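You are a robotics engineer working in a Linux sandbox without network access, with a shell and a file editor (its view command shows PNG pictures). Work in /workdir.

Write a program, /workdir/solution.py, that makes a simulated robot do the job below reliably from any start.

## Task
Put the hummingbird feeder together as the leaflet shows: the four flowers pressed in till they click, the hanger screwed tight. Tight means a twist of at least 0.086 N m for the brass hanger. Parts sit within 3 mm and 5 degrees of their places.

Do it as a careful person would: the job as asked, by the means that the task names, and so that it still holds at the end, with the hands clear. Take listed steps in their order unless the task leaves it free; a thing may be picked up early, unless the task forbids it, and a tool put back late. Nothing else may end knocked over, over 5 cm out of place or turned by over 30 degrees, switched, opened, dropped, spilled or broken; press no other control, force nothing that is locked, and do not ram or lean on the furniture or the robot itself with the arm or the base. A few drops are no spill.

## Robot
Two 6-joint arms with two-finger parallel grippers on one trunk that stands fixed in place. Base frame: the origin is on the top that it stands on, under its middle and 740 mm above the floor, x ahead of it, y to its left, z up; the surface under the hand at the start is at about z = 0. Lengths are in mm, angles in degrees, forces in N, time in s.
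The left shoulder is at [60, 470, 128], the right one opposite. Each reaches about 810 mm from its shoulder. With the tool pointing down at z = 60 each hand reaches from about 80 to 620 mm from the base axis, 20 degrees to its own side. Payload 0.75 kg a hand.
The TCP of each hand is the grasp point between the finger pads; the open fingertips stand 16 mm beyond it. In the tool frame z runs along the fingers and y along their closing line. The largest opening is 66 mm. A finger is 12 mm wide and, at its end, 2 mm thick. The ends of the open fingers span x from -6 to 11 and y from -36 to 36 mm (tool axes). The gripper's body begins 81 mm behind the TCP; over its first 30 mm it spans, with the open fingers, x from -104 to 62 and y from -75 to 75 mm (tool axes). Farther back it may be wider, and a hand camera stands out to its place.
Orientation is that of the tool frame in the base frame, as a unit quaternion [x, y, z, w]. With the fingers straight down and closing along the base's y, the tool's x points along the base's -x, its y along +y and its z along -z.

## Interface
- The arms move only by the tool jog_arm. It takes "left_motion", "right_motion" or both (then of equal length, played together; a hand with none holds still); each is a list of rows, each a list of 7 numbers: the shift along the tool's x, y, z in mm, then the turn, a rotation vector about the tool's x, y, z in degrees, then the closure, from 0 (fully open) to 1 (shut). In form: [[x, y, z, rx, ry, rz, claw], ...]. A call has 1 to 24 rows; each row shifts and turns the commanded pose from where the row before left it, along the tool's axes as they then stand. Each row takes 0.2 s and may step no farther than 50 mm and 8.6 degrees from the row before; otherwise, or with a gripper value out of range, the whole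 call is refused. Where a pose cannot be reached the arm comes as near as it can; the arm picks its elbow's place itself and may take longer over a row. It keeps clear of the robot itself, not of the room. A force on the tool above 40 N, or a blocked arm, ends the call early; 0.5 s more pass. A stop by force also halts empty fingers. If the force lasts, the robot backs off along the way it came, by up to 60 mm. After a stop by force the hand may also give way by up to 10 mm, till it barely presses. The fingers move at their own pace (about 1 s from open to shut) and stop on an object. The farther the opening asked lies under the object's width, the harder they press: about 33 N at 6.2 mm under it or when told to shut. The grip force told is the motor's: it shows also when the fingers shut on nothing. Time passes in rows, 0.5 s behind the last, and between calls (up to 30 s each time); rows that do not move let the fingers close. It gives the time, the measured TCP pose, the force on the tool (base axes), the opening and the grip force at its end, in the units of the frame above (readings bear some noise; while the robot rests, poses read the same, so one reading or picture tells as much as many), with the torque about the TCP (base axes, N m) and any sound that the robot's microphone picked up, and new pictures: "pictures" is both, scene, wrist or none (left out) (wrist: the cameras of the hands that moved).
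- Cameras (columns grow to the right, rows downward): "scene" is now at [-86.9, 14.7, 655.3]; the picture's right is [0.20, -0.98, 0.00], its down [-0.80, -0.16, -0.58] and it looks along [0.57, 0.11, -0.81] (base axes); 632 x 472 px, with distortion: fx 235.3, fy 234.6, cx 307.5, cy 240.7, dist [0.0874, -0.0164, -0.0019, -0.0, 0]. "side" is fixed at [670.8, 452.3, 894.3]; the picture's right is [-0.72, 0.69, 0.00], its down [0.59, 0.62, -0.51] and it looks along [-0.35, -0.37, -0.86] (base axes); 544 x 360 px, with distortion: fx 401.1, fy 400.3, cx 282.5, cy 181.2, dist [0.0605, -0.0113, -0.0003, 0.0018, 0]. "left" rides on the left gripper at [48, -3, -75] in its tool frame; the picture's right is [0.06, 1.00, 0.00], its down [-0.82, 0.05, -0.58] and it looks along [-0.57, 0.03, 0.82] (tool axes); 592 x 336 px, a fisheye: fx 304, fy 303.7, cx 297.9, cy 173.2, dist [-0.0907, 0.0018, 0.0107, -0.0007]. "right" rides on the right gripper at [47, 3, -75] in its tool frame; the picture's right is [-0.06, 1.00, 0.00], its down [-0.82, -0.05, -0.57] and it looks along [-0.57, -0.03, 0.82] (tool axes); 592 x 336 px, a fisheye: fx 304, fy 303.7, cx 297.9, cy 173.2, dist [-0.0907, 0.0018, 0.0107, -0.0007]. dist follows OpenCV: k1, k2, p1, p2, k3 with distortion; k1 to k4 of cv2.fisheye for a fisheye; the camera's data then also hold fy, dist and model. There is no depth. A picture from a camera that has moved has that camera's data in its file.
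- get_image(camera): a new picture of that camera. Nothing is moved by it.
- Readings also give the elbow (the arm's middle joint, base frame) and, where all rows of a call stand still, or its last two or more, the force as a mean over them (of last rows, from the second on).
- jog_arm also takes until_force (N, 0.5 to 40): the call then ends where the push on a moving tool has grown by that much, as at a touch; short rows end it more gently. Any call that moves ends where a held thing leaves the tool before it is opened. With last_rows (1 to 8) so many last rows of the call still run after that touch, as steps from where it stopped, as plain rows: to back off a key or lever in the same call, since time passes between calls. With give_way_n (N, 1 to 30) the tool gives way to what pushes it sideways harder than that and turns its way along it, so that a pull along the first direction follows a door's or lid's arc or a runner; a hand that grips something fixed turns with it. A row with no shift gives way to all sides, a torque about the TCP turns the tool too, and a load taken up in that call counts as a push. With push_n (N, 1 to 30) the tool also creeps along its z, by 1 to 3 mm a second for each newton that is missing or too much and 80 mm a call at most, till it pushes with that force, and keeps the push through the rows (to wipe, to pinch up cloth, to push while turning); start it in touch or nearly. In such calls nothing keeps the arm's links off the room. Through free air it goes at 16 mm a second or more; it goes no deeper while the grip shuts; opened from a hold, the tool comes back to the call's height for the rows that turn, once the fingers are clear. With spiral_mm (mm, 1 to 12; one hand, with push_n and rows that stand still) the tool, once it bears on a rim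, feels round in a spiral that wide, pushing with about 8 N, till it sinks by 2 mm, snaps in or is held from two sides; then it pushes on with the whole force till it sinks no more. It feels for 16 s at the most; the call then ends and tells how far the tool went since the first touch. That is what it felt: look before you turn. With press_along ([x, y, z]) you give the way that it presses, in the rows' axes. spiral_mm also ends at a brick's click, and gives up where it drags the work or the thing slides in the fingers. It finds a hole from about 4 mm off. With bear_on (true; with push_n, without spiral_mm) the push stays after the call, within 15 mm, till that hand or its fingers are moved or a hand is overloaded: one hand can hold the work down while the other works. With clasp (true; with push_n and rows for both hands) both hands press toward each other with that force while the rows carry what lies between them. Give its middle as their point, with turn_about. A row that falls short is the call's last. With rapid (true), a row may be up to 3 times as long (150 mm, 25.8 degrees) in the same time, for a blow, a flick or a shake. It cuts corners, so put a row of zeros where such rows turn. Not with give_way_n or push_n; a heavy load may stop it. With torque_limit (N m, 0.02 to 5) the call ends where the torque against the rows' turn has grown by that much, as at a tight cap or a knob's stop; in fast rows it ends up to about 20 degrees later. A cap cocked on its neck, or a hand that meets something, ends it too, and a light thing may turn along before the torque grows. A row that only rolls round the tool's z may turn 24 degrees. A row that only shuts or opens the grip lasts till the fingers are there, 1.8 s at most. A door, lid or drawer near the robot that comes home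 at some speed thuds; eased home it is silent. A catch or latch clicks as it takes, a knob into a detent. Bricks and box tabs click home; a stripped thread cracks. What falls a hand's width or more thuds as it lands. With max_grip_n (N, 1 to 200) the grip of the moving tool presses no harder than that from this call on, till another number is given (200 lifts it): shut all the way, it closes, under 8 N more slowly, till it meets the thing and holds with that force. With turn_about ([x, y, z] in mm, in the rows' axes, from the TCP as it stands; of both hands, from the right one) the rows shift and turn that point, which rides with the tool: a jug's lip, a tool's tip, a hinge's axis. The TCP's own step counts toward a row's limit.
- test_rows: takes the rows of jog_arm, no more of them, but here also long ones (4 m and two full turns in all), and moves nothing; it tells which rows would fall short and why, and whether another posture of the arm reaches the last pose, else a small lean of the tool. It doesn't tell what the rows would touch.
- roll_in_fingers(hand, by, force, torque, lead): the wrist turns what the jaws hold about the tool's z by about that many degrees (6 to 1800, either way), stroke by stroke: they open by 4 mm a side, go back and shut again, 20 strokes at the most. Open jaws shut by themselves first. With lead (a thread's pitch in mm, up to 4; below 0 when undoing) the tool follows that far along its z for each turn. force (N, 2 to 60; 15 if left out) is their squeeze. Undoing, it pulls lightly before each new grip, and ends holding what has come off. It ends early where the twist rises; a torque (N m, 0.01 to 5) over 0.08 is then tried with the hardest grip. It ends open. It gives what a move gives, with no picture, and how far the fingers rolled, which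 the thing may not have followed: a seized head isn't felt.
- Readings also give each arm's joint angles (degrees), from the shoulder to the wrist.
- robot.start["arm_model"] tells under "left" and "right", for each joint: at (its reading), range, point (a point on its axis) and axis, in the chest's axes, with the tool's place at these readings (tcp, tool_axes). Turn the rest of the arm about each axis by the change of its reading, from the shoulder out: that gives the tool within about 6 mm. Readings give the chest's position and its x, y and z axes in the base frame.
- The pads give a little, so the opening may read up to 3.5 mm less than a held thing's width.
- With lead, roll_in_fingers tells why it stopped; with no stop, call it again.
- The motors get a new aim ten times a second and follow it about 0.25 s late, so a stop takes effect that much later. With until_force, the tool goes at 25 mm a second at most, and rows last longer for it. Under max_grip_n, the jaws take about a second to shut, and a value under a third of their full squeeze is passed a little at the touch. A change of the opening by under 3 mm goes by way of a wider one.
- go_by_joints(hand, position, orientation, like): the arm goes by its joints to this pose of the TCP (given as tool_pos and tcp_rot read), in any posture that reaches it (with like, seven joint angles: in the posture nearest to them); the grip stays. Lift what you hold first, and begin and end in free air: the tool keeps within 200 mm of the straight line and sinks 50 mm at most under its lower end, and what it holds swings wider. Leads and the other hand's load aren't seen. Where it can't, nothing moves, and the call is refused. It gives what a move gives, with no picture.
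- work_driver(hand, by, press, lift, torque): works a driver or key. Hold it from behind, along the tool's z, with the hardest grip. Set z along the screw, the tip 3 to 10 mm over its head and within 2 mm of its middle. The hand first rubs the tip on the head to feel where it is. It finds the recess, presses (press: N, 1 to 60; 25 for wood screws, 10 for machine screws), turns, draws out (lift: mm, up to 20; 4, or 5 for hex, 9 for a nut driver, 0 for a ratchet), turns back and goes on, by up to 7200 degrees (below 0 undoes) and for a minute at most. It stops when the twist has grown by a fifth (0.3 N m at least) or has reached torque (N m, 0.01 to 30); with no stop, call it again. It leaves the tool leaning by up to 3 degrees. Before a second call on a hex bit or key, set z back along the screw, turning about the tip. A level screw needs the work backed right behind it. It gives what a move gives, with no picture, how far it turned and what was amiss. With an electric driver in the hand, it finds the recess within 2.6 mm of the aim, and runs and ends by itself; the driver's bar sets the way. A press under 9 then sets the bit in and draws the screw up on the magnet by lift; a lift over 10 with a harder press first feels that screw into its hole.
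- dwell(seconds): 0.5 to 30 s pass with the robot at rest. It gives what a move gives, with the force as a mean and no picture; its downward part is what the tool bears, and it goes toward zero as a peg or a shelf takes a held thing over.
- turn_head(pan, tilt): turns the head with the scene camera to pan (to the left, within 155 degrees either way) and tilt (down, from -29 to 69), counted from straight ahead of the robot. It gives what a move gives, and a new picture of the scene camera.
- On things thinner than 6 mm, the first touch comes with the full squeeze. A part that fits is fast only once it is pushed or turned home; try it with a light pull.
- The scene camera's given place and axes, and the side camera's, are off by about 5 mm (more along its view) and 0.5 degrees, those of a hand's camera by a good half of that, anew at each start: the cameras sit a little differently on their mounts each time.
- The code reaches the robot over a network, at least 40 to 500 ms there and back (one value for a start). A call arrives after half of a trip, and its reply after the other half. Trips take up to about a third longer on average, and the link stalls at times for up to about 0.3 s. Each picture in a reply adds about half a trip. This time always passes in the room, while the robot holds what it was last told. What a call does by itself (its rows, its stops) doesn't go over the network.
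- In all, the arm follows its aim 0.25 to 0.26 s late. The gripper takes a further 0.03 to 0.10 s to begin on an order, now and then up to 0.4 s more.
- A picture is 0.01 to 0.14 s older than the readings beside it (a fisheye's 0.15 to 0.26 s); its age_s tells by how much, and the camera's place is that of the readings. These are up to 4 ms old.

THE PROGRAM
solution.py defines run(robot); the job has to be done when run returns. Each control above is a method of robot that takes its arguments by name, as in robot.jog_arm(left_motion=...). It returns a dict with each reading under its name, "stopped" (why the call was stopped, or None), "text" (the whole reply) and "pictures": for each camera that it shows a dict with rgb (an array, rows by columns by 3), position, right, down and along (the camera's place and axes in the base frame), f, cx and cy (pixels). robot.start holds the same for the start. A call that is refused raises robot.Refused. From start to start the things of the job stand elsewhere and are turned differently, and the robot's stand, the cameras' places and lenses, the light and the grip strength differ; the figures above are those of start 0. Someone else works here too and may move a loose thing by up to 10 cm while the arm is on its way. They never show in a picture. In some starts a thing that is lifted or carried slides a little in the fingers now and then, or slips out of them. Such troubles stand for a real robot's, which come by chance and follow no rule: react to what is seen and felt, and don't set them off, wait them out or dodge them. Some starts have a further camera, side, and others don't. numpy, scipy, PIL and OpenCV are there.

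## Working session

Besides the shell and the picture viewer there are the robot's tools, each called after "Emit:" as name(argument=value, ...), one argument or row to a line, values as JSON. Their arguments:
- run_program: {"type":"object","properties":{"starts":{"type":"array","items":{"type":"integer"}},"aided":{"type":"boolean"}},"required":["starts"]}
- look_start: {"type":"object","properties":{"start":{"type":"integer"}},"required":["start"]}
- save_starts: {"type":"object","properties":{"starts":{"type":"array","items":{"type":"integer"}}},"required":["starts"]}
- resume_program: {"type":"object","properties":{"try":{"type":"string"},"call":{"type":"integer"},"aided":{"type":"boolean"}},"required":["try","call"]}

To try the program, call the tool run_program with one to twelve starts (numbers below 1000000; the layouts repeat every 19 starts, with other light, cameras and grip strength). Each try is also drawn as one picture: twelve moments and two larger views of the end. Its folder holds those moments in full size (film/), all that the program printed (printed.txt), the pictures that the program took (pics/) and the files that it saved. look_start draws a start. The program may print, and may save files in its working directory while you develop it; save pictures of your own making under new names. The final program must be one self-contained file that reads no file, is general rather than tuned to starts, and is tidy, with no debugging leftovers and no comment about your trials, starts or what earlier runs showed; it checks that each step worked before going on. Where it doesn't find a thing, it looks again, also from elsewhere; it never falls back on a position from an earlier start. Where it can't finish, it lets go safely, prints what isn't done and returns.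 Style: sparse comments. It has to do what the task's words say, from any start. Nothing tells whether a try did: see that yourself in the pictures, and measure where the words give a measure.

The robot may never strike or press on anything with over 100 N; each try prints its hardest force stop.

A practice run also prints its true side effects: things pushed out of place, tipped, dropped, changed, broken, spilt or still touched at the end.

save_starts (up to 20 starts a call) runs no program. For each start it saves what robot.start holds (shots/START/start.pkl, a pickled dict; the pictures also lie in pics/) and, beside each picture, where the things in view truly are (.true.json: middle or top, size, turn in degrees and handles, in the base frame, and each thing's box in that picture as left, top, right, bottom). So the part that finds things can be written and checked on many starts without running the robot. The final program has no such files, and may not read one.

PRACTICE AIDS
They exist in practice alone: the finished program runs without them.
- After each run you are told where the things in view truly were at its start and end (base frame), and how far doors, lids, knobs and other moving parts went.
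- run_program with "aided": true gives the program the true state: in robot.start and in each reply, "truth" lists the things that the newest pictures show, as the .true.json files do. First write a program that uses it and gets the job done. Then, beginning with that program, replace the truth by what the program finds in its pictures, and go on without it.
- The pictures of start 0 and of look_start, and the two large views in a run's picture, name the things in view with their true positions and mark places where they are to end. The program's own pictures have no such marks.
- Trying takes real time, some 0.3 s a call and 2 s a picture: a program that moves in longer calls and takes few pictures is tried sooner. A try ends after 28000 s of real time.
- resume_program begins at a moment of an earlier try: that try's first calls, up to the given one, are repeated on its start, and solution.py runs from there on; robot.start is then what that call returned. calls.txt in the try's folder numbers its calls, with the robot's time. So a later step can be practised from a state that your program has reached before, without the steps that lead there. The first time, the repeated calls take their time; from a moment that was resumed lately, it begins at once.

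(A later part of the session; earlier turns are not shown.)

```bash
cd /workdir; cat src/e_room.py src/f_plan.py
```

```text
# ---------------------------------------------------------------- the table

CELL = 3.0
XS, YS = np.arange(-30, 1000, CELL), np.arange(-780, 780, CELL)


def from_above(view, image, z):
    return view.sample(image, view.project(lattice(XS, YS, z)).reshape(len(XS), len(YS), 2))


def square(size):
    return np.ones((int(size / CELL),) * 2, np.uint8)


def pressure(gaps, margin):
    return (excess(margin, gaps) ** 2).sum(axis=-1)


class Room:
    """What stands where, and how the hands can move among it."""

    def __init__(self, arms):
        self.arms = arms
        self.loose, self.feeder = [], []
        self.board = self.tall = None
        self.fixtures = [(0, 0, 45, 900)] + [(*arm.chain.shoulder[:2], *size) for arm in arms for size in ((105, 30), (65, 175))]

    @property
    def things(self):
        return self.feeder + self.loose

    def partner(self, arm):
        return self.arms[1 - self.arms.index(arm)]

    def place(self, thing, pose):
        """Notes a thing's new pose; the parts of the feeder move as one."""
        change = pose * thing.pose.inv()
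        for part in self.feeder if thing in self.feeder else [thing]:
            part.pose = change * part.pose

    def chart(self, view):
        """Finds the drying board, and takes wide stretches of busy picture (the leaflet, the wall) as tall."""
        shades = np.log(cv2.GaussianBlur(view.rgb, (0, 0), 1) + 0.1 * view.light)
        slope = np.hypot(*np.gradient(shades, axis=(0, 1))).max(axis=2)
        calm = np.median(view.sample(slope, view.project(lattice(range(120, 480, 10), range(-300, 300, 10), 0))))
        busy = cv2.morphologyEx(np.uint8(slope > max(4 * calm, 0.02)) * np.uint8(255), cv2.MORPH_CLOSE, disc(21))
        tall = cv2.morphologyEx(np.uint8(from_above(view, busy & ~view.hidden, 0) > 127), cv2.MORPH_OPEN, square(240))
        tall[XS < 400] = 0
        self.tall = np.minimum(cv2.distanceTransform(1 - tall, cv2.DIST_L2, 5) * CELL, 500)
        wood = np.uint8(from_above(view, view.mask('wood'), BOARD_TOP) > 127) & (1 - tall)
        wood = cv2.morphologyEx(cv2.morphologyEx(wood, cv2.MORPH_CLOSE, disc(7)), cv2.MORPH_OPEN, disc(17))
        for outline in cv2.findContours(wood, cv2.RETR_EXTERNAL, cv2.CHAIN_APPROX_SIMPLE)[0]:
            corners = np.array([XS[0], YS[0]]) + CELL * cv2.boxPoints(cv2.minAreaRect(outline))[:, ::-1]
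            sides = np.array(sorted(np.diff(corners[:3], axis=0), key=norm, reverse=True))
            if abs(norm(sides) - 2 * BOARD_HALF).max() < 45:
                self.board = upright([*corners.mean(axis=0), 0], heading(sides[0]))
                self.refit_board(view)

    def refit_board(self, view):
        found = fit([view], BOARD, self.board, slack=(8, 8, 0.3), tilt=0.2, spin=3)
        if found.good(0.5, 60):
            self.board = upright(found.pose.p * LEVEL, found.pose.yaw)

    def from_tall(self, points):
        if self.tall is None:
            return np.full(points.shape[:-1], 500.0)
        cells = (points[..., 1::-1] - [YS[0], XS[0]]) / CELL
        return View.sample(self.tall, cells.reshape(-1, *cells.shape[-2:]), outside=500).reshape(points.shape[:-1])

    def from_board(self, points):
        if self.board is None:
            return np.full(points.shape[:-1], 500.0)
        outside = abs(self.board.inv()(points)[..., :2]) - BOARD_HALF
        return norm(excess(outside)) + np.minimum(outside.max(axis=-1), 0)

    def leads(self, view, kind):
        """Points toward which the view shows a patch like that kind's, the clearest first."""
        inner, outer = kind.footprint
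        ticks = np.arange(-int(outer / CELL) - 8, int(outer / CELL) + 9) * CELL
        r = np.hypot(ticks, ticks[:, None])
        core, guard = (r >= inner) & (r <= outer), (r > outer + 10) & (r < outer + 22)
        colour = from_above(view, view.mask(kind.shape.colour) & ~view.hidden, kind.marks[0])
        score = cv2.filter2D(np.float32(colour) / 255, -1, core / core.sum() - guard / guard.sum()) * (self.tall > 10)
        score[(XS > 680) | (XS < 0)] = 0
        points = []
        while score.max() > 0.15 and len(points) < 9:
            i, j = np.unravel_index(np.argmax(score), score.shape)
            points.append(np.array([XS[i], YS[j], kind.marks[0]]))
            score[np.hypot(XS[:, None] - XS[i], YS - YS[j]) < outer + 12] = 0
        return points

    def isolate(self, view, thing):
        """The view without whatever might be taken for that thing or might hide it."""
        others = [other for other in self.things if other is not thing and other not in self.feeder[:2]]
        colour = thing.kind.shape.colour
        return view.without([(other.kind.shape, other.pose) for other in others if colour in ('red', other.kind.shape.colour)])

    def unexplained(self, view, colour, margin):
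        pieces = [(shape, thing.pose) for thing in self.things for shape in (thing.kind.shape, thing.kind.shape.inset)]
        return view.without([(shape, pose) for shape, pose in pieces if shape and shape.colour == colour], margin)

    def gaps(self, poses, outline, ignore=None):
        """For each pose of this outline of balls: its gap to the table, then to each thing in the room."""
        points, radii = np.float32(poses(outline[:, :3])), outline[:, 3]
        x, y, z = np.moveaxis(points, -1, 0)

        def gap(level, top):
            return (np.maximum(level, z - top) - radii).min(axis=-1)

        gaps = [gap(-np.inf, 0), gap(self.from_tall(points) - 8, 290), gap(self.from_board(points), BOARD_TOP)]
        gaps += [gap(np.hypot(x - cx, y - cy) - r, top) for cx, cy, r, top in self.fixtures]
        for thing in self.things:
            if thing is not ignore and not (ignore in self.feeder and thing in self.feeder):
                discs = [(r, *thing.pose(height * UP)) for r, height in thing.kind.outline]
                slant = norm(thing.pose.axis[:2])
                gaps.append(np.min([gap(np.hypot(x - cx, y - cy) - r, cz + r * slant) for r, cx, cy, cz in discs], axis=0))
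        return np.stack(gaps, axis=-1)

    def gap_to_partner(self, arm, poses, outline):
        other = self.partner(arm)
        hand, (_, _, joints) = other.balls(), other.chain.frames(other.q + other.bias)
        body = np.vstack([np.c_[other.pose(hand[:, :3]), hand[:, 3]], balls(rod(joints[2], joints[3], 8), 45)])
        distance, nearest = cKDTree(body[:, :3]).query(poses(outline[:, :3]))
        return (distance - body[nearest, 3] - outline[:, 3]).min(axis=-1)[..., None]

    def travel(self, arm, goal):
        """Goes up, across and down; no higher than needed, so that what slips does not fall far."""
        chain, outline = arm.chain, arm.balls()
        start, end = arm.q + arm.bias, chain.joints(goal)
        if not chain.allows(end - arm.bias):
            raise Setback(f'the {arm.side} arm cannot reach')
        ends = chain.pose(np.array([start, end]))
        all_known = len(self.things) == 1 + sum(kind.count for kind in STEPS)
        floor = 25 if arm.held and all_known else 115
        routes = []
        for height in range(0, 331, 22):
            tops = chain.joints(chain.within_reach(ends.shifted(excess(height, ends.p[:, 2:]) * UP)), np.array([start[5], end[5]]))
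            poses = chain.pose(np.vstack([np.linspace(*tops, 16), np.linspace(start, tops[0], 4), np.linspace(end, tops[1], 4)]))
            gaps = np.c_[self.gaps(poses, outline, arm.held), self.gap_to_partner(arm, poses, outline)]
            across, legs, given = gaps[:16].min(axis=0), gaps[16:].min(axis=0), gaps[[16, 20]].min(axis=0)
            cost = height + pressure(across[:1], floor) + pressure(across[1:], 28) + 10 * pressure(legs, np.minimum(given, 15))
            if chain.allows(tops - arm.bias).all() and (across > np.minimum(given - 2, 0)).all():
                routes.append((cost, [top for top, q in zip(tops, (start, end)) if abs(top - q).max() > 0.1] + [end]))
        if not routes:
            raise Setback(f'no clear way for the {arm.side} arm')
        arm.follow(np.array(min(routes, key=lambda route: route[0])[1]))

    def face(self, arm, point, distance, lean, yaw=0):
        """Brings the hand's camera to look at the point, as nearly from that side as there is room."""
        yaws, leans = combinations(np.arange(-90, 91, 15), np.arange(-30, 56, 5))
        R = hand_turn(heading(point - arm.chain.shoulder) + yaws, leans)
        hands = Pose(point - R @ (arm.mount.p + distance * SIGHT), R)
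        gaps = np.c_[self.gaps(hands, arm.balls(), arm.held), self.gap_to_partner(arm, hands, arm.balls())]
        sight = balls(arm.mount.p + np.outer(np.linspace(0, distance - 35, 12), SIGHT), 0)
        cost = (arm.chain.strain(hands) + ((leans - lean) / 8) ** 2 + ((yaws - yaw) / 25) ** 2 + pressure(gaps[:, :1], 110) / 50
                + pressure(gaps[:, 1:], 40) / 50 + pressure(self.gap_to_partner(arm, hands, sight), 20) / 20)
        cost[gaps.min(axis=1) < 8] = np.inf
        if np.isinf(cost.min()):
            raise Setback(f'the {arm.side} hand has no room to look')
        self.travel(arm, hands[np.argmin(cost)])

    def park(self, *arms):
        for arm in arms:
            if abs(arm.q + arm.bias - arm.chain.joints(arm.home)).max() > 8:
                self.travel(arm, arm.home)
            if not arm.in_step:
                arm.go_home_by_joints()


def locate(view, thing, radius, **options):
    """The thing's fit near where it was; if that is poor, the best one within that radius."""
    found = fit([view], thing.kind.shape, thing.pose, **options)
    if found.good(0.8):
        return found
    return max(found, search(view, thing.kind.shape, [thing.pose], radius, **options), key=lambda f: f.share * f.count)


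class Finder:
    """Keeps the room up to date: the head camera gives leads, and a hand's camera follows them up."""

    def __init__(self, robot, room):
        self.robot, self.room = robot, room
        self.calibration = Calibration(room.arms)
        self.hints = []
        self.basin_seen = False

    def missing(self, kinds):
        if BASIN in kinds:
            return [] if self.basin_seen else [BASIN]
        return [kind for kind in kinds if sum(thing.kind is kind for thing in self.room.things) < kind.count]

    def forget(self, thing):
        if thing in self.room.feeder:
            self.basin_seen = False
        else:
            self.room.loose.remove(thing)
        self.hints.append((thing.kind, thing.pose.p * LEVEL + 15 * UP))

    def survey(self, needed, groups=([BASIN], [COVER], [CUP], [FLOWER, HANGER])):
        room = self.room
        room.park(*room.arms)
        view = View(self.robot.turn_head(pan=0, tilt=55)['pictures']['scene']).without_robot()
        if room.tall is None:
            room.chart(view)
        for thing in room.feeder[:1] + room.loose:
            if not any(arm.held is thing for arm in room.arms) and not self.still_there(view, thing):
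                self.forget(thing)
        hints, self.hints = self.hints, []
        for kinds in groups:
            for point in self.places_to_look(view, kinds, [point for kind, point in hints if kind in kinds], needed):
                if not self.missing(kinds):
                    break
                self.inspect(point, kinds)
            if not self.basin_seen:
                raise Setback('the basin is not to be seen')

    def still_there(self, view, thing):
        marks = view.project(thing.pose(np.outer(thing.kind.marks, UP)))
        return any(norm(view.project(point) - marks).min() < 8 for point in self.room.leads(view, thing.kind))

    def places_to_look(self, view, kinds, hints, needed):
        room, colour = self.room, kinds[0].shape.colour
        for point in room.leads(view if BASIN in kinds else room.unexplained(view, colour, 5), kinds[-1]):
            if BASIN in kinds or room.unexplained(view, colour, 6).shows(view.project([point]))[0]:
                yield point
        yield from hints
        if room.board is not None and HANGER in kinds:
            yield from room.board([[-55, 0, 30], [55, 0, 30]])
        for point in lattice(range(130, 600, 150), range(-525, 526, 150), 15):
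            if BASIN not in kinds and (needed not in kinds or any(thing.kind is needed for thing in room.loose)):
                break
            if room.from_tall(point[None])[0] > 0 and room.gaps(Pose(point), balls(20 * UP, 0))[3:8].min() > 20:
                yield point

    def supports(self, point):
        """The heights of what a part seen toward that point might rest on."""
        room = self.room
        outside = room.from_board(point[None])[0]
        heights = [0] * bool(outside > -40) + [BOARD_TOP] * bool(outside < 50)
        if len(room.feeder) > 1 and norm(point - room.feeder[0].pose.p) < 140:
            heights += [FLOWER.mouth] + [HANGER.seat + 2] * (room.feeder[-1].kind is CUP)
        return heights

    def inspect(self, point, kinds):
        room, colour = self.room, kinds[0].shape.colour
        arm = min(room.arms, key=lambda arm: norm(point - arm.chain.shoulder) + 1000 * bool(arm.held))
        room.face(arm, point, 290 if BASIN in kinds else 240, 30 if BASIN in kinds else 10)
        view = arm.look()
        if room.from_board(point[None])[0] < 80:
            room.refit_board(view)
        while self.missing(kinds):
            rest = view if BASIN in kinds else room.unexplained(view, colour, 3)
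            spots = [spot for spot in room.leads(rest, self.missing(kinds)[-1]) if norm(spot - point) < 120]
            sightings = (recognise(rest, self.missing(kinds), spot, self.supports(spot)) for spot in spots[:4])
            kind, found = next(filter(None, sightings), (None, None))
            if kind is None:
                break
            if kind is BASIN:
                self.found_basin(arm, view, found)
            else:
                room.loose.append(Thing(kind, found.pose))
                self.register(room.loose[-1], [(arm, view, found)])

    def found_basin(self, arm, view, found):
        room = self.room
        if not room.feeder:
            room.feeder.append(Thing(BASIN, upright(found.pose.p * LEVEL, found.pose.yaw)))
        basin = room.feeder[0]
        spin = basin.pose.yaw - found.pose.yaw
        found.pose = found.pose * upright([0, 0, 0], spin - wrap(spin, BASIN.period))
        self.register(basin, [(arm, view, found)])
        self.basin_seen = True

    def register(self, thing, sights):
        """Takes a thing's pose from (arm, view, fit) triples; big things on the table also calibrate the arms."""
        pose = sights[0][2].pose
        if thing.kind is BASIN or thing.kind is COVER and pose.p[2] < 8 and pose.tilt < 4:
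            pose = self.calibration.add(thing, sights)
        self.room.place(thing, pose)

    def calibrate(self):
        """Both hands look at the basin together, from several sides."""
        room, basin = self.room, self.room.feeder[0]
        for yaw, lean in ((0, 30), (-35, 35), (35, 25)):
            for arm in room.arms:
                room.face(arm, basin.pose(20 * UP), 290, lean, yaw)
            views = [(arm, room.isolate(arm.look(), basin)) for arm in room.arms]
            sights = [(arm, view, locate(view, basin, 120, tilt=8)) for arm, view in views]
            if not all(found.good(0.6, 100) for _, _, found in sights):
                self.forget(basin)
                raise Setback('the basin is not where it was')
            self.register(basin, sights)


# ---------------------------------------------------------------- planning

REGRASP = 16


def hand_on(grip, pose, R):
    """The hand, turned by R, that has the part at this pose in that grip."""
    return Pose(pose(grip.height * UP) - R @ np.array(grip.pinch, float), R)


def stance(pose):
    return 0 if pose.tilt < 20 else 180 if pose.tilt > 160 else pose.tilt


class Planner:
    """Chooses the arm, the hold and, where no hold suits both ends, a place on the table to regrasp at."""

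    def __init__(self, room):
        self.room = room
        self.daring = 0
        self.random = np.random.default_rng(0)

    def ways(self, thing, pose, placing=False, back=60):
        """By arm and hold: the cost of the easiest hand that has the thing at this pose, and that hand."""
        kind, tilt = thing.kind, stance(pose)
        if tilt % 180:
            yaws, tilts = heading(pose.axis) + np.array([180, 0]), np.array([tilt, -tilt])
        else:
            yaws, tilts = pose.yaw + np.arange(0, 360, 15), np.full(24, tilt)
        leans = wrap(np.array([[lean] for _, lean in kind.holds]) + tilts)
        R = hand_turn(yaws, leans)
        hands = Pose([hand_on(grip, pose, turns).p for (grip, _), turns in zip(kind.holds, R)], R)
        chains = [arm.chain for arm in self.room.arms]
        costs = np.array([(chain.strain(hands) + chain.strain(hands.backed(back))) / 2 for chain in chains])
        costs += np.where(abs(leans) < 60, (leans / 14) ** 2, np.inf) + self.daring * self.random.random(costs.shape)
        for grip in kind.grips:
            rows = np.array([[other is grip] for other, _ in kind.holds])
            if grip.yaw is not None and not placing:
                costs[:, rows & (abs(wrap(yaws - heading(pose.R[:, 1]) + 90 - grip.yaw, 180)) > 14)] = np.inf
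            rows = rows & np.isfinite(costs).any(axis=0)
            if rows.any():
                gaps = self.room.gaps(hands[rows], hand_balls(grip.opening, grip.width), thing)
                costs[:, rows] += np.where((gaps[:, 0] > -1.5) & (gaps[:, 1:].min(axis=1) > 0),
                                           12 * np.exp(-excess(gaps[:, 1:]) / 5).sum(axis=1) + grip.cost, np.inf)
        return costs.min(axis=2), hands[np.arange(len(leans)), costs.argmin(axis=2)]

    def free_spots(self, thing):
        """A few well spread places with room for the thing and a leaning hand."""
        spots = lattice(range(190, 480, 20), range(-340, 341, 20), 0)
        gaps = self.room.gaps(Pose(spots), balls(-100 * UP, thing.kind.radius), thing)[:, 1:].min(axis=1)
        score = np.where(gaps > 25, np.minimum(gaps, 110) - 0.1 * norm(spots - thing.pose.p), -np.inf)
        for _ in range(5):
            if np.isfinite(score.max()):
                spot = spots[np.argmax(score)]
                score[norm(spots - spot) < 130] = -np.inf
                yield spot

    def stages(self, thing):
        """Poses to let go of it in, each with the costs of putting it there and of taking it up again."""
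        kind = thing.kind
        for spot in self.free_spots(thing):
            for tilt in (tilt for tilt in kind.tilts if tilt < 180):
                for yaw in range(0, 360, 30) if tilt else [0]:
                    again = self.ways(thing, kind.resting(spot, tilt, yaw), placing=True)[0]
                    # A part that rests on its side also settles there when let go a little beyond level.
                    for release in (tilt, 100) if 0 < tilt < 90 else [tilt]:
                        pose = kind.resting(spot, release, yaw)
                        yield (pose, *self.ways(thing, pose, placing=True), again + 20 * (kind is FLOWER and not tilt))

    def plan(self, thing, seats, start, regrasp=False):
        """The cheapest (arm, hold), given their costs at the start; then the next pose, its hand, and whether it is a seat."""
        kind = thing.kind
        too_steep = np.where([abs(lean) > kind.max_lean for _, lean in kind.holds], np.inf, 0)
        targets = []
        for seat in seats:
            costs, hands = self.ways(thing, seat, placing=True, back=kind.mouth - kind.seat + 35)
            targets.append((seat, costs + too_steep, hands))
        onward = np.array([costs for _, costs, _ in targets])
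        if regrasp or (start + onward).min() > REGRASP:
            stages = list(self.stages(thing))
            targets += [stage[:3] for stage in stages]
            direct, put, take = onward, *(np.reshape([stage[k] for stage in stages], (-1, *start.shape)) for k in (1, 3))
            for _ in range(3):
                rest = REGRASP + (take + onward.min(axis=0)).min(axis=(1, 2), initial=np.inf)
                onward = np.concatenate([direct, put + rest[:, None, None]])
            onward[:len(seats)] += 1000 * regrasp
        total = start + onward
        if np.isinf(total.min()):
            raise Setback(f'no way to handle the {kind.name}')
        target, arm, hold = np.unravel_index(np.argmin(total), total.shape)
        return arm, hold, targets[target][0], targets[target][2][arm, hold], target < len(seats)

    def basin_spot(self, basin):
        """The free place for the basin that both arms reach best, and how far it and the present one fall short."""
        spots = np.vstack([lattice(range(140, 480, 10), range(-250, 251, 10), 0), basin.pose.p * LEVEL])
        gaps = self.room.gaps(Pose(spots), balls(-200 * UP, BASIN.radius), basin)[:, 1:].min(axis=1)
        left, right = (norm((spots - arm.chain.shoulder) * LEVEL) for arm in self.room.arms)
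        lack = excess(right, 505) + 0.7 * excess(left, 525) + 2 * excess(215, norm(spots))
        best = np.argmin(np.where(gaps > 12, lack + 0.3 * excess(35, gaps) + 0.05 * (left + right), np.inf))
        return spots[best], lack[best], lack[-1]
```

```bash
cd /workdir; cat src/g_job.py
```

```text
# ---------------------------------------------------------------- the job

HOVER, DIP = 4.0, 10.0
TIGHT = 0.16


def reconcile(things, sights):
    """The poses of a part and of the part it goes on, from (view, thing, fit) triples, with each view's own error taken out."""
    centre = things[0].pose.p
    spread = [30] * 3 + [1] * 3 + [30, 30, 0.2, 0.002, 0.002, 1] + ([1.5] * 3 + [0.007] * 3) * 2
    H, g = np.diag(1 / np.square(spread)), np.zeros(24)
    for k, view, thing, found in sights:
        middle = Pose(thing.kind.shape.middle)
        guess = thing.pose * middle
        J = np.zeros((6, 24))
        for first in (6 * things.index(thing), 12 + 6 * k):
            J[:, first:first + 6] = np.eye(6)
            J[:3, first + 3:first + 6] = np.cross(np.eye(3), guess.p - centre).T
        weighted = J.T @ np.linalg.inv(found.spread(view, thing.kind))
        H += weighted @ J
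        g += weighted @ guess.error_to(found.pose * middle)
    steps = np.linalg.solve(H, g).reshape(4, 6)
    return [Pose(centre + step[:3], exp(step[3:])) * thing.pose.shifted(-centre) for thing, step in zip(things, steps)]


class Job:
    def __init__(self, robot):
        self.robot = robot
        self.arms = [Arm(robot, side) for side in ('left', 'right')]
        self.room = Room(self.arms)
        self.finder, self.planner = Finder(robot, self.room), Planner(self.room)
        self.calibrated = False
        self.setbacks = self.misses = 0
        self.twists = []

    def remaining(self):
        fitted = [thing.kind for thing in self.room.feeder]
        return [kind for kind in STEPS for _ in range(kind.count - fitted.count(kind))]

    def run(self):
        rounds = 0
        while self.remaining() and self.setbacks < 8 and rounds < 60:
            rounds += 1
            self.planner.daring = 2 * self.setbacks
            if not self.attempt(self.advance, self.remaining()[0]):
                self.setbacks += 1
                for arm in self.arms:
                    self.attempt(self.recover, arm)
        for arm in self.arms:
            if arm.held and not self.attempt(self.put_aside, arm):
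                self.attempt(self.lower_and_let_go, arm)
            self.attempt(self.room.park, arm)
        if self.remaining():
            print('Not done:', ', '.join(kind.name for kind in self.remaining()))
        else:
            print('The feeder is put together.')

    def attempt(self, action, *arguments):
        try:
            action(*arguments)
            return True
        except (Setback, self.robot.Refused) as setback:
            print('Setback:', setback)
            return False

    def advance(self, kind):
        """Looks round, then moves one thing: a part toward its seat, or the basin to where both arms reach it."""
        room, planner = self.room, self.planner
        if not self.calibrated:
            room.park(*self.arms)
            for arm in self.arms:
                arm.find_fingers()
            self.finder.survey(None, [[BASIN]])
            self.finder.calibrate()
            self.calibrated = True
        self.finder.survey(kind)
        arm = next((arm for arm in self.arms if arm.held), None)
        thing = arm.held if arm else self.choose(kind)
        seats = self.seats(thing)
        if not arm:
            costs, hands = planner.ways(thing, thing.pose)
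            if thing.kind is HANGER and norm(thing.pose.p - seats[0].p) < 6:
                return self.resume_screwing(thing, costs, hands)
            k, hold = planner.plan(thing, seats, costs)[:2]
            arm = self.arms[k]
            self.grasp(arm, thing, thing.kind.holds[hold][0], hands[k, hold])
            arm.held, self.misses = thing, 0
            self.lift(arm)
        self.check_hold(arm, arm.look())
        target, hand, final = planner.plan(thing, seats, self.present_hold(arm), regrasp=self.misses > 1)[2:]
        if final and thing.kind is not BASIN:
            self.mount(arm, target, hand)
        else:
            self.set_down(arm, target, hand)

    def choose(self, kind):
        basin = self.room.feeder[0]
        _, lack, present_lack = self.planner.basin_spot(basin)
        pressing = lack < 10 or kind is CUP or self.setbacks > 1
        if kind is not HANGER and present_lack > lack + (12 if pressing else 40):
            return basin
        between_arms = np.mean([arm.home.p for arm in self.arms], axis=0) - 80 * EX
        parts = sorted((thing for thing in self.room.loose if thing.kind is kind), key=lambda t: norm(t.pose.p - between_arms))
        if not parts:
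            raise Setback(f'no {kind.name} is to be seen')
        return parts[self.setbacks // 3 % len(parts)]

    def seats(self, thing):
        kind, feeder = thing.kind, self.room.feeder
        if kind is BASIN:
            return [Pose(self.planner.basin_spot(thing)[0])]
        points = feeder[1].pose(PORTS) if kind is FLOWER else [feeder[0].pose.p]
        taken = [part.pose.p for part in feeder if part.kind is kind]
        return [Pose(point * LEVEL + kind.seat * UP) for point in points if all(norm((point - p) * LEVEL) > 20 for p in taken)]

    # Taking and leaving

    def grasp(self, arm, thing, grip, hand):
        self.room.park(self.room.partner(arm))
        arm.opening = grip.opening
        self.room.travel(arm, hand.backed(60))
        arm.grip = grip
        for back in (22, 0):
            hand = self.retarget(arm, thing, hand)
            arm.line(hand.backed(back))
        self.close_on(arm, thing, hand)

    def retarget(self, arm, thing, hand):
        """Looks at the thing again, and gives the hand's pose for where it is now."""
        view = self.room.isolate(arm.look(), thing)
        found = locate(view, thing, 25, slack=(15, 15, 2), tilt=5 if stance(thing.pose) % 180 or thing.pose.p[2] > 19 else 1)
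        if not found.good() or norm((found.pose.p - thing.pose.p) * LEVEL) > 14:
            self.finder.forget(thing)
            raise Setback(f'the {thing.kind.name} is not where it was')
        pose, line = found.pose, None
        self.room.place(thing, upright(pose.p, pose.yaw) if thing.kind is BASIN else pose)
        if stance(pose) % 180:
            line = heading(pose.axis) + 90
        elif arm.grip.yaw is not None:
            line = heading(pose.R[:, 1]) + arm.grip.yaw
        spin = 0 if line is None else wrap(line - heading(hand.R[:, 1]), 180)
        return hand_on(arm.grip, pose, turn(UP, spin) @ hand.R)

    def close_on(self, arm, thing, hand):
        arm.settle(self.retarget(arm, thing, hand), 1.3)
        arm.in_hand = arm.pose.inv() * thing.pose
        arm.open(0)
        if abs(arm.width - arm.grip.width + 0.5) > 3.5:
            raise Setback(f'the {thing.kind.name} is not properly gripped')

    def lift(self, arm):
        part = arm.pose * arm.in_hand
        on_rod = norm((part.p - self.room.feeder[0].pose.p) * LEVEL) < 10 and arm.held.kind is not BASIN
        arm.line(arm.pose.shifted(max(20, on_rod * (arm.held.kind.mouth + 10 - part.p[2])) * UP))

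    def check_hold(self, arm, view):
        """Sees how the thing lies in the fingers; it may have slid or swung."""
        thing = arm.held
        if not arm.holding:
            raise Setback(f'the {thing.kind.name} has left the fingers')
        view, shape = self.room.isolate(view, thing), thing.kind.shape
        found = fit([view], shape, arm.pose * arm.in_hand, tilt=10, spin=10)
        if not found.good(0.75):
            pinch = Pose(arm.grip.pinch)
            guesses = [arm.pose * pinch * Pose(slide * UP, turn(EY, pivot)) * pinch.inv() * arm.in_hand
                       for slide, pivot in zip(*combinations([0, 7], [0, -15, 15, -35, 35, -60, 60]))]
            found = max(found, search(view, shape, guesses, 8, keep=6, tilt=10, spin=10), key=lambda f: f.share * f.count)
        if found.good(0.5):
            arm.in_hand = arm.pose.inv() * found.pose
        self.room.place(thing, arm.pose * arm.in_hand)
        return found

    def present_hold(self, arm):
        """Costs by arm and hold that leave only the one nearest to how the thing is held."""
        axis, holds = arm.in_hand.axis, arm.held.kind.holds
        lean = np.degrees(np.arctan2(axis[0], -axis[2]))
        off = [abs(wrap(lean - other)) + 1000 * (grip is not arm.grip) for grip, other in holds]
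        costs = np.full((2, len(holds)), np.inf)
        costs[self.arms.index(arm), np.argmin(off)] = 0
        return costs

    def carrying_to(self, arm, target, hand):
        """The pose near that hand which has the held thing at the target's point and along its axis."""
        part = hand * arm.in_hand
        part = Pose(target.p, swing(part.axis, target.axis) @ part.R)
        if arm.held.kind is COVER:
            # The leaflet has the ports in line with the basin's spokes.
            part = Pose(part.p, turn(UP, wrap(self.room.feeder[0].pose.yaw - part.yaw, 30)) @ part.R)
        return part * arm.in_hand.inv()

    def set_down(self, arm, target, hand):
        thing = arm.held
        self.room.travel(arm, self.carrying_to(arm, target.shifted(20 * UP), hand))
        self.check_hold(arm, arm.look())
        arm.line(self.carrying_to(arm, target.shifted(6 * UP), arm.pose), 7)
        arm.line(self.carrying_to(arm, target.shifted(-2 * UP), arm.pose), 3, learn=False)
        rest = arm.pose * arm.in_hand
        self.room.place(thing, Pose(rest.p * LEVEL + target.p * UP, swing(rest.axis, target.axis) @ rest.R))
        self.finder.forget(thing)
        self.let_go(arm)

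    def let_go(self, arm):
        if arm.opening == 0:
            arm.press(0)
        arm.held = None
        arm.open(max(arm.grip.opening, min(arm.width + 10, OPENING) * (arm.opening == 0)))
        arm.grip = None
        arm.line(arm.chain.within_reach(arm.pose.backed(45)), 8)

    def recover(self, arm):
        """Brings the hand into free air after a setback, still holding what it holds."""
        if arm.held and arm.holding:
            self.lift(arm)
        elif arm.grip:
            if arm.held:
                below = arm.pose * arm.in_hand
                self.room.place(arm.held, upright(below.p * LEVEL, below.yaw))
                self.finder.forget(arm.held)
            self.let_go(arm)

    def put_aside(self, arm):
        kind = arm.held.kind
        spots = [kind.resting(spot, tilt, yaw) for spot in self.planner.free_spots(arm.held)
                 for tilt in kind.tilts for yaw in range(0, 360 if tilt % 180 else 1, 45)]
        self.set_down(arm, *self.planner.plan(arm.held, spots or [kind.resting(arm.pose.p * LEVEL, 0, 0)], self.present_hold(arm))[2:4])

    def lower_and_let_go(self, arm):
        drop = self.room.gaps(arm.pose, arm.balls(), arm.held).min()
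        arm.line(arm.pose.shifted(-excess(drop) * UP), learn=False)
        self.let_go(arm)

    # Putting together

    def measure(self, arm, thing, anchor):
        """Both hands' cameras tell where the thing is against the part it goes on."""
        views = [arm.look(), self.room.partner(arm).look()]
        if arm.held:
            self.check_hold(arm, views[0])
        sights = []
        for k, whole in enumerate(views):
            for subject, radius, tilt in ((thing, 8, 8), (anchor, 25, 1.5)):
                view = self.room.isolate(whole, subject)
                found = locate(view, subject, radius, slack=6, tilt=tilt, spin=10)
                if found.good(0.5, 20 if subject is thing else 80):
                    sights.append((k, view, subject, found))
        for subject in (anchor, thing):
            if not any(sight[2] is subject for sight in sights):
                if subject is not arm.held:
                    self.finder.forget(subject)
                raise Setback(f'the {subject.kind.name} is not to be seen')
        thing.pose, base = reconcile([thing, anchor], sights)
        self.room.place(anchor, upright(base.p * LEVEL + anchor.kind.seat * UP, base.yaw))
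        arm.in_hand = arm.pose.inv() * thing.pose

    def mount(self, arm, seat, hand):
        thing, room = arm.held, self.room
        kind, anchor = thing.kind, room.feeder[thing.kind is FLOWER]
        on_anchor = anchor.pose.inv() * seat
        depth = kind.mouth - kind.seat
        room.travel(arm, self.carrying_to(arm, seat.shifted((depth + 18) * UP), hand))
        room.face(room.partner(arm), seat.p * LEVEL + (0.6 * kind.mouth + 10) * UP, 250, 30)
        self.misses += 1
        arm.heard = ''
        self.enter(arm, anchor, on_anchor.shifted(depth * UP))
        if kind is HANGER:
            return self.screw(arm, thing)
        arm.line(self.carrying_to(arm, (anchor.pose * on_anchor).shifted(-UP), arm.pose), 5, learn=False)
        for force in (9, 12, 15, 18) if kind is FLOWER else [7]:
            if 'snap' not in arm.heard:
                arm.press(force)
        thing.pose = Pose((anchor.pose * on_anchor).p, (arm.pose * arm.in_hand).R)
        self.let_go(arm)
        self.accept(arm, thing, anchor, on_anchor, 1 if kind is FLOWER and 'snap' not in arm.heard else 2.5)

    def enter(self, arm, anchor, mouth):
        """Lines the held part up over the mouth and dips it; after a miss it lifts and tries a little aside."""
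        thing = arm.held
        for attempt in range(9):
            aside = turn(UP, 137.5 * attempt) @ EX * (0.4 + 0.15 * attempt) * (attempt > 1)
            self.line_up(arm, anchor, mouth.shifted(aside))
            before = arm.q
            arm.dip(thing.pose.p, thing.pose.p[2] - (anchor.pose * mouth).p[2] + DIP - HOVER)
            self.measure(arm, thing, anchor)
            off = thing.pose.p - (anchor.pose * mouth).p
            if off[2] < -1.7 and norm(off[:2]) < 3:
                return
            arm.follow(np.array([np.r_[arm.q[0], before[1] - 0.1, arm.q[2:]]]) + arm.bias, learn=False)
        raise Setback(f'the {thing.kind.name} does not go in')

    def line_up(self, arm, anchor, mouth):
        thing = arm.held
        for _ in range(5):
            self.measure(arm, thing, anchor)
            sinking = arm.dip_per_degree(thing.pose.p)
            hover = (anchor.pose * mouth).shifted(HOVER * sinking / sinking[2])
            goal = self.carrying_to(arm, hover, arm.pose)
            shift = hover.p - thing.pose.p
            if norm(shift[:2]) > 5 or abs(shift[2]) > 2.2 or np.degrees(norm(arm.pose.error_to(goal)[3:])) > 2.2:
                if np.isinf(arm.chain.strain(goal)) or self.room.gaps(goal, hand_balls(arm.width), thing).min() < 0:
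                    raise Setback(f'no room to line up the {thing.kind.name}')
                arm.line(goal, 6)
            else:
                arm.nudge(thing.pose.p, shift)
                if norm(shift[:2]) < 1.5:
                    return

    def accept(self, arm, thing, anchor, on_anchor, within):
        """Counts the part as fitted once it is seen to sit in its place."""
        self.measure(arm, thing, anchor)
        seat = anchor.pose * on_anchor
        off = thing.pose.p - seat.p
        if norm(off[:2]) > 2.5 or abs(off[2]) > within or thing.pose.tilt > 4.5:
            raise Setback(f'the {thing.kind.name} does not sit right')
        thing.pose = upright(seat.p, thing.pose.yaw)
        self.room.loose.remove(thing)
        self.room.feeder.append(thing)
        self.setbacks = 0
        print(f'Fitted the {thing.kind.name}, {norm(off):.1f} mm from its place.')

    def resume_screwing(self, hanger, costs, hands):
        ring = HANGER.grips[0]
        hold = HANGER.holds.index((ring, 0))
        k = np.argmin(costs[:, hold])
        if np.isinf(costs[k, hold]):
            raise Setback('the hanger is out of reach')
        self.grasp(self.arms[k], hanger, ring, hands[k, hold])
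        self.screw(self.arms[k], hanger)

    def screw(self, arm, hanger):
        """Half turns with regrips, pressing down so that the feeder does not turn along."""
        room, basin = self.room, self.room.feeder[0]
        room.park(room.partner(arm))
        arm.held = None
        for stroke in range(14):
            if self.stroke(arm, hanger, -150 - arm.q[5] if stroke == 0 else 0):
                break
            arm.press(0)
            arm.open(50)
            arm.send([arm.aim - [0, 0, 0, 0, 0, 180]])
            self.close_on(arm, hanger, Pose(R=hand_turn(heading(arm.pose.R[:, 1]) - 90)))
        else:
            raise Setback('the hanger does not get tight')
        self.let_go(arm)
        room.face(room.partner(arm), basin.pose(70 * UP), 270, 30)
        self.accept(arm, hanger, basin, Pose(HANGER.seat * UP), 2)

    def stroke(self, arm, hanger, back):
        """Turns the hanger about its own axis to the wrist's end; True once the twist shows that it is tight."""
        start, roll, done = arm.pose, arm.q[5], 0
        centre = Pose((start * arm.in_hand).p)

        def twist(to, force):
            angles = np.linspace(done, to, int(abs(to - done) / 7.6) + 2)[1:]
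            path = arm.chain.joints(centre * Pose(R=turn(UP, -angles)) * centre.inv() * start, roll + angles)
            arm.send([arm.pushing_aim(q, force) for q in path - arm.bias], wait=1)
            if not arm.holding:
                raise Setback('the hanger has left the fingers')
            hanger.pose = arm.pose * arm.in_hand
            return to

        done = twist(back, 5)
        while roll + done < 149:
            free = np.median(self.twists + [0.08] * 3)
            seating = np.mean(self.twists[-2:] or 0) > free + 0.06
            done = twist(min(done + (6 if seating else 30), 150 - roll), 16 if seating else 12)
            self.twists.append(arm.twist)
            if len(self.twists) > 3 and np.mean(self.twists[-3:]) > free + TIGHT:
                return True
        return False


def run(robot):
    Job(robot).run()
```

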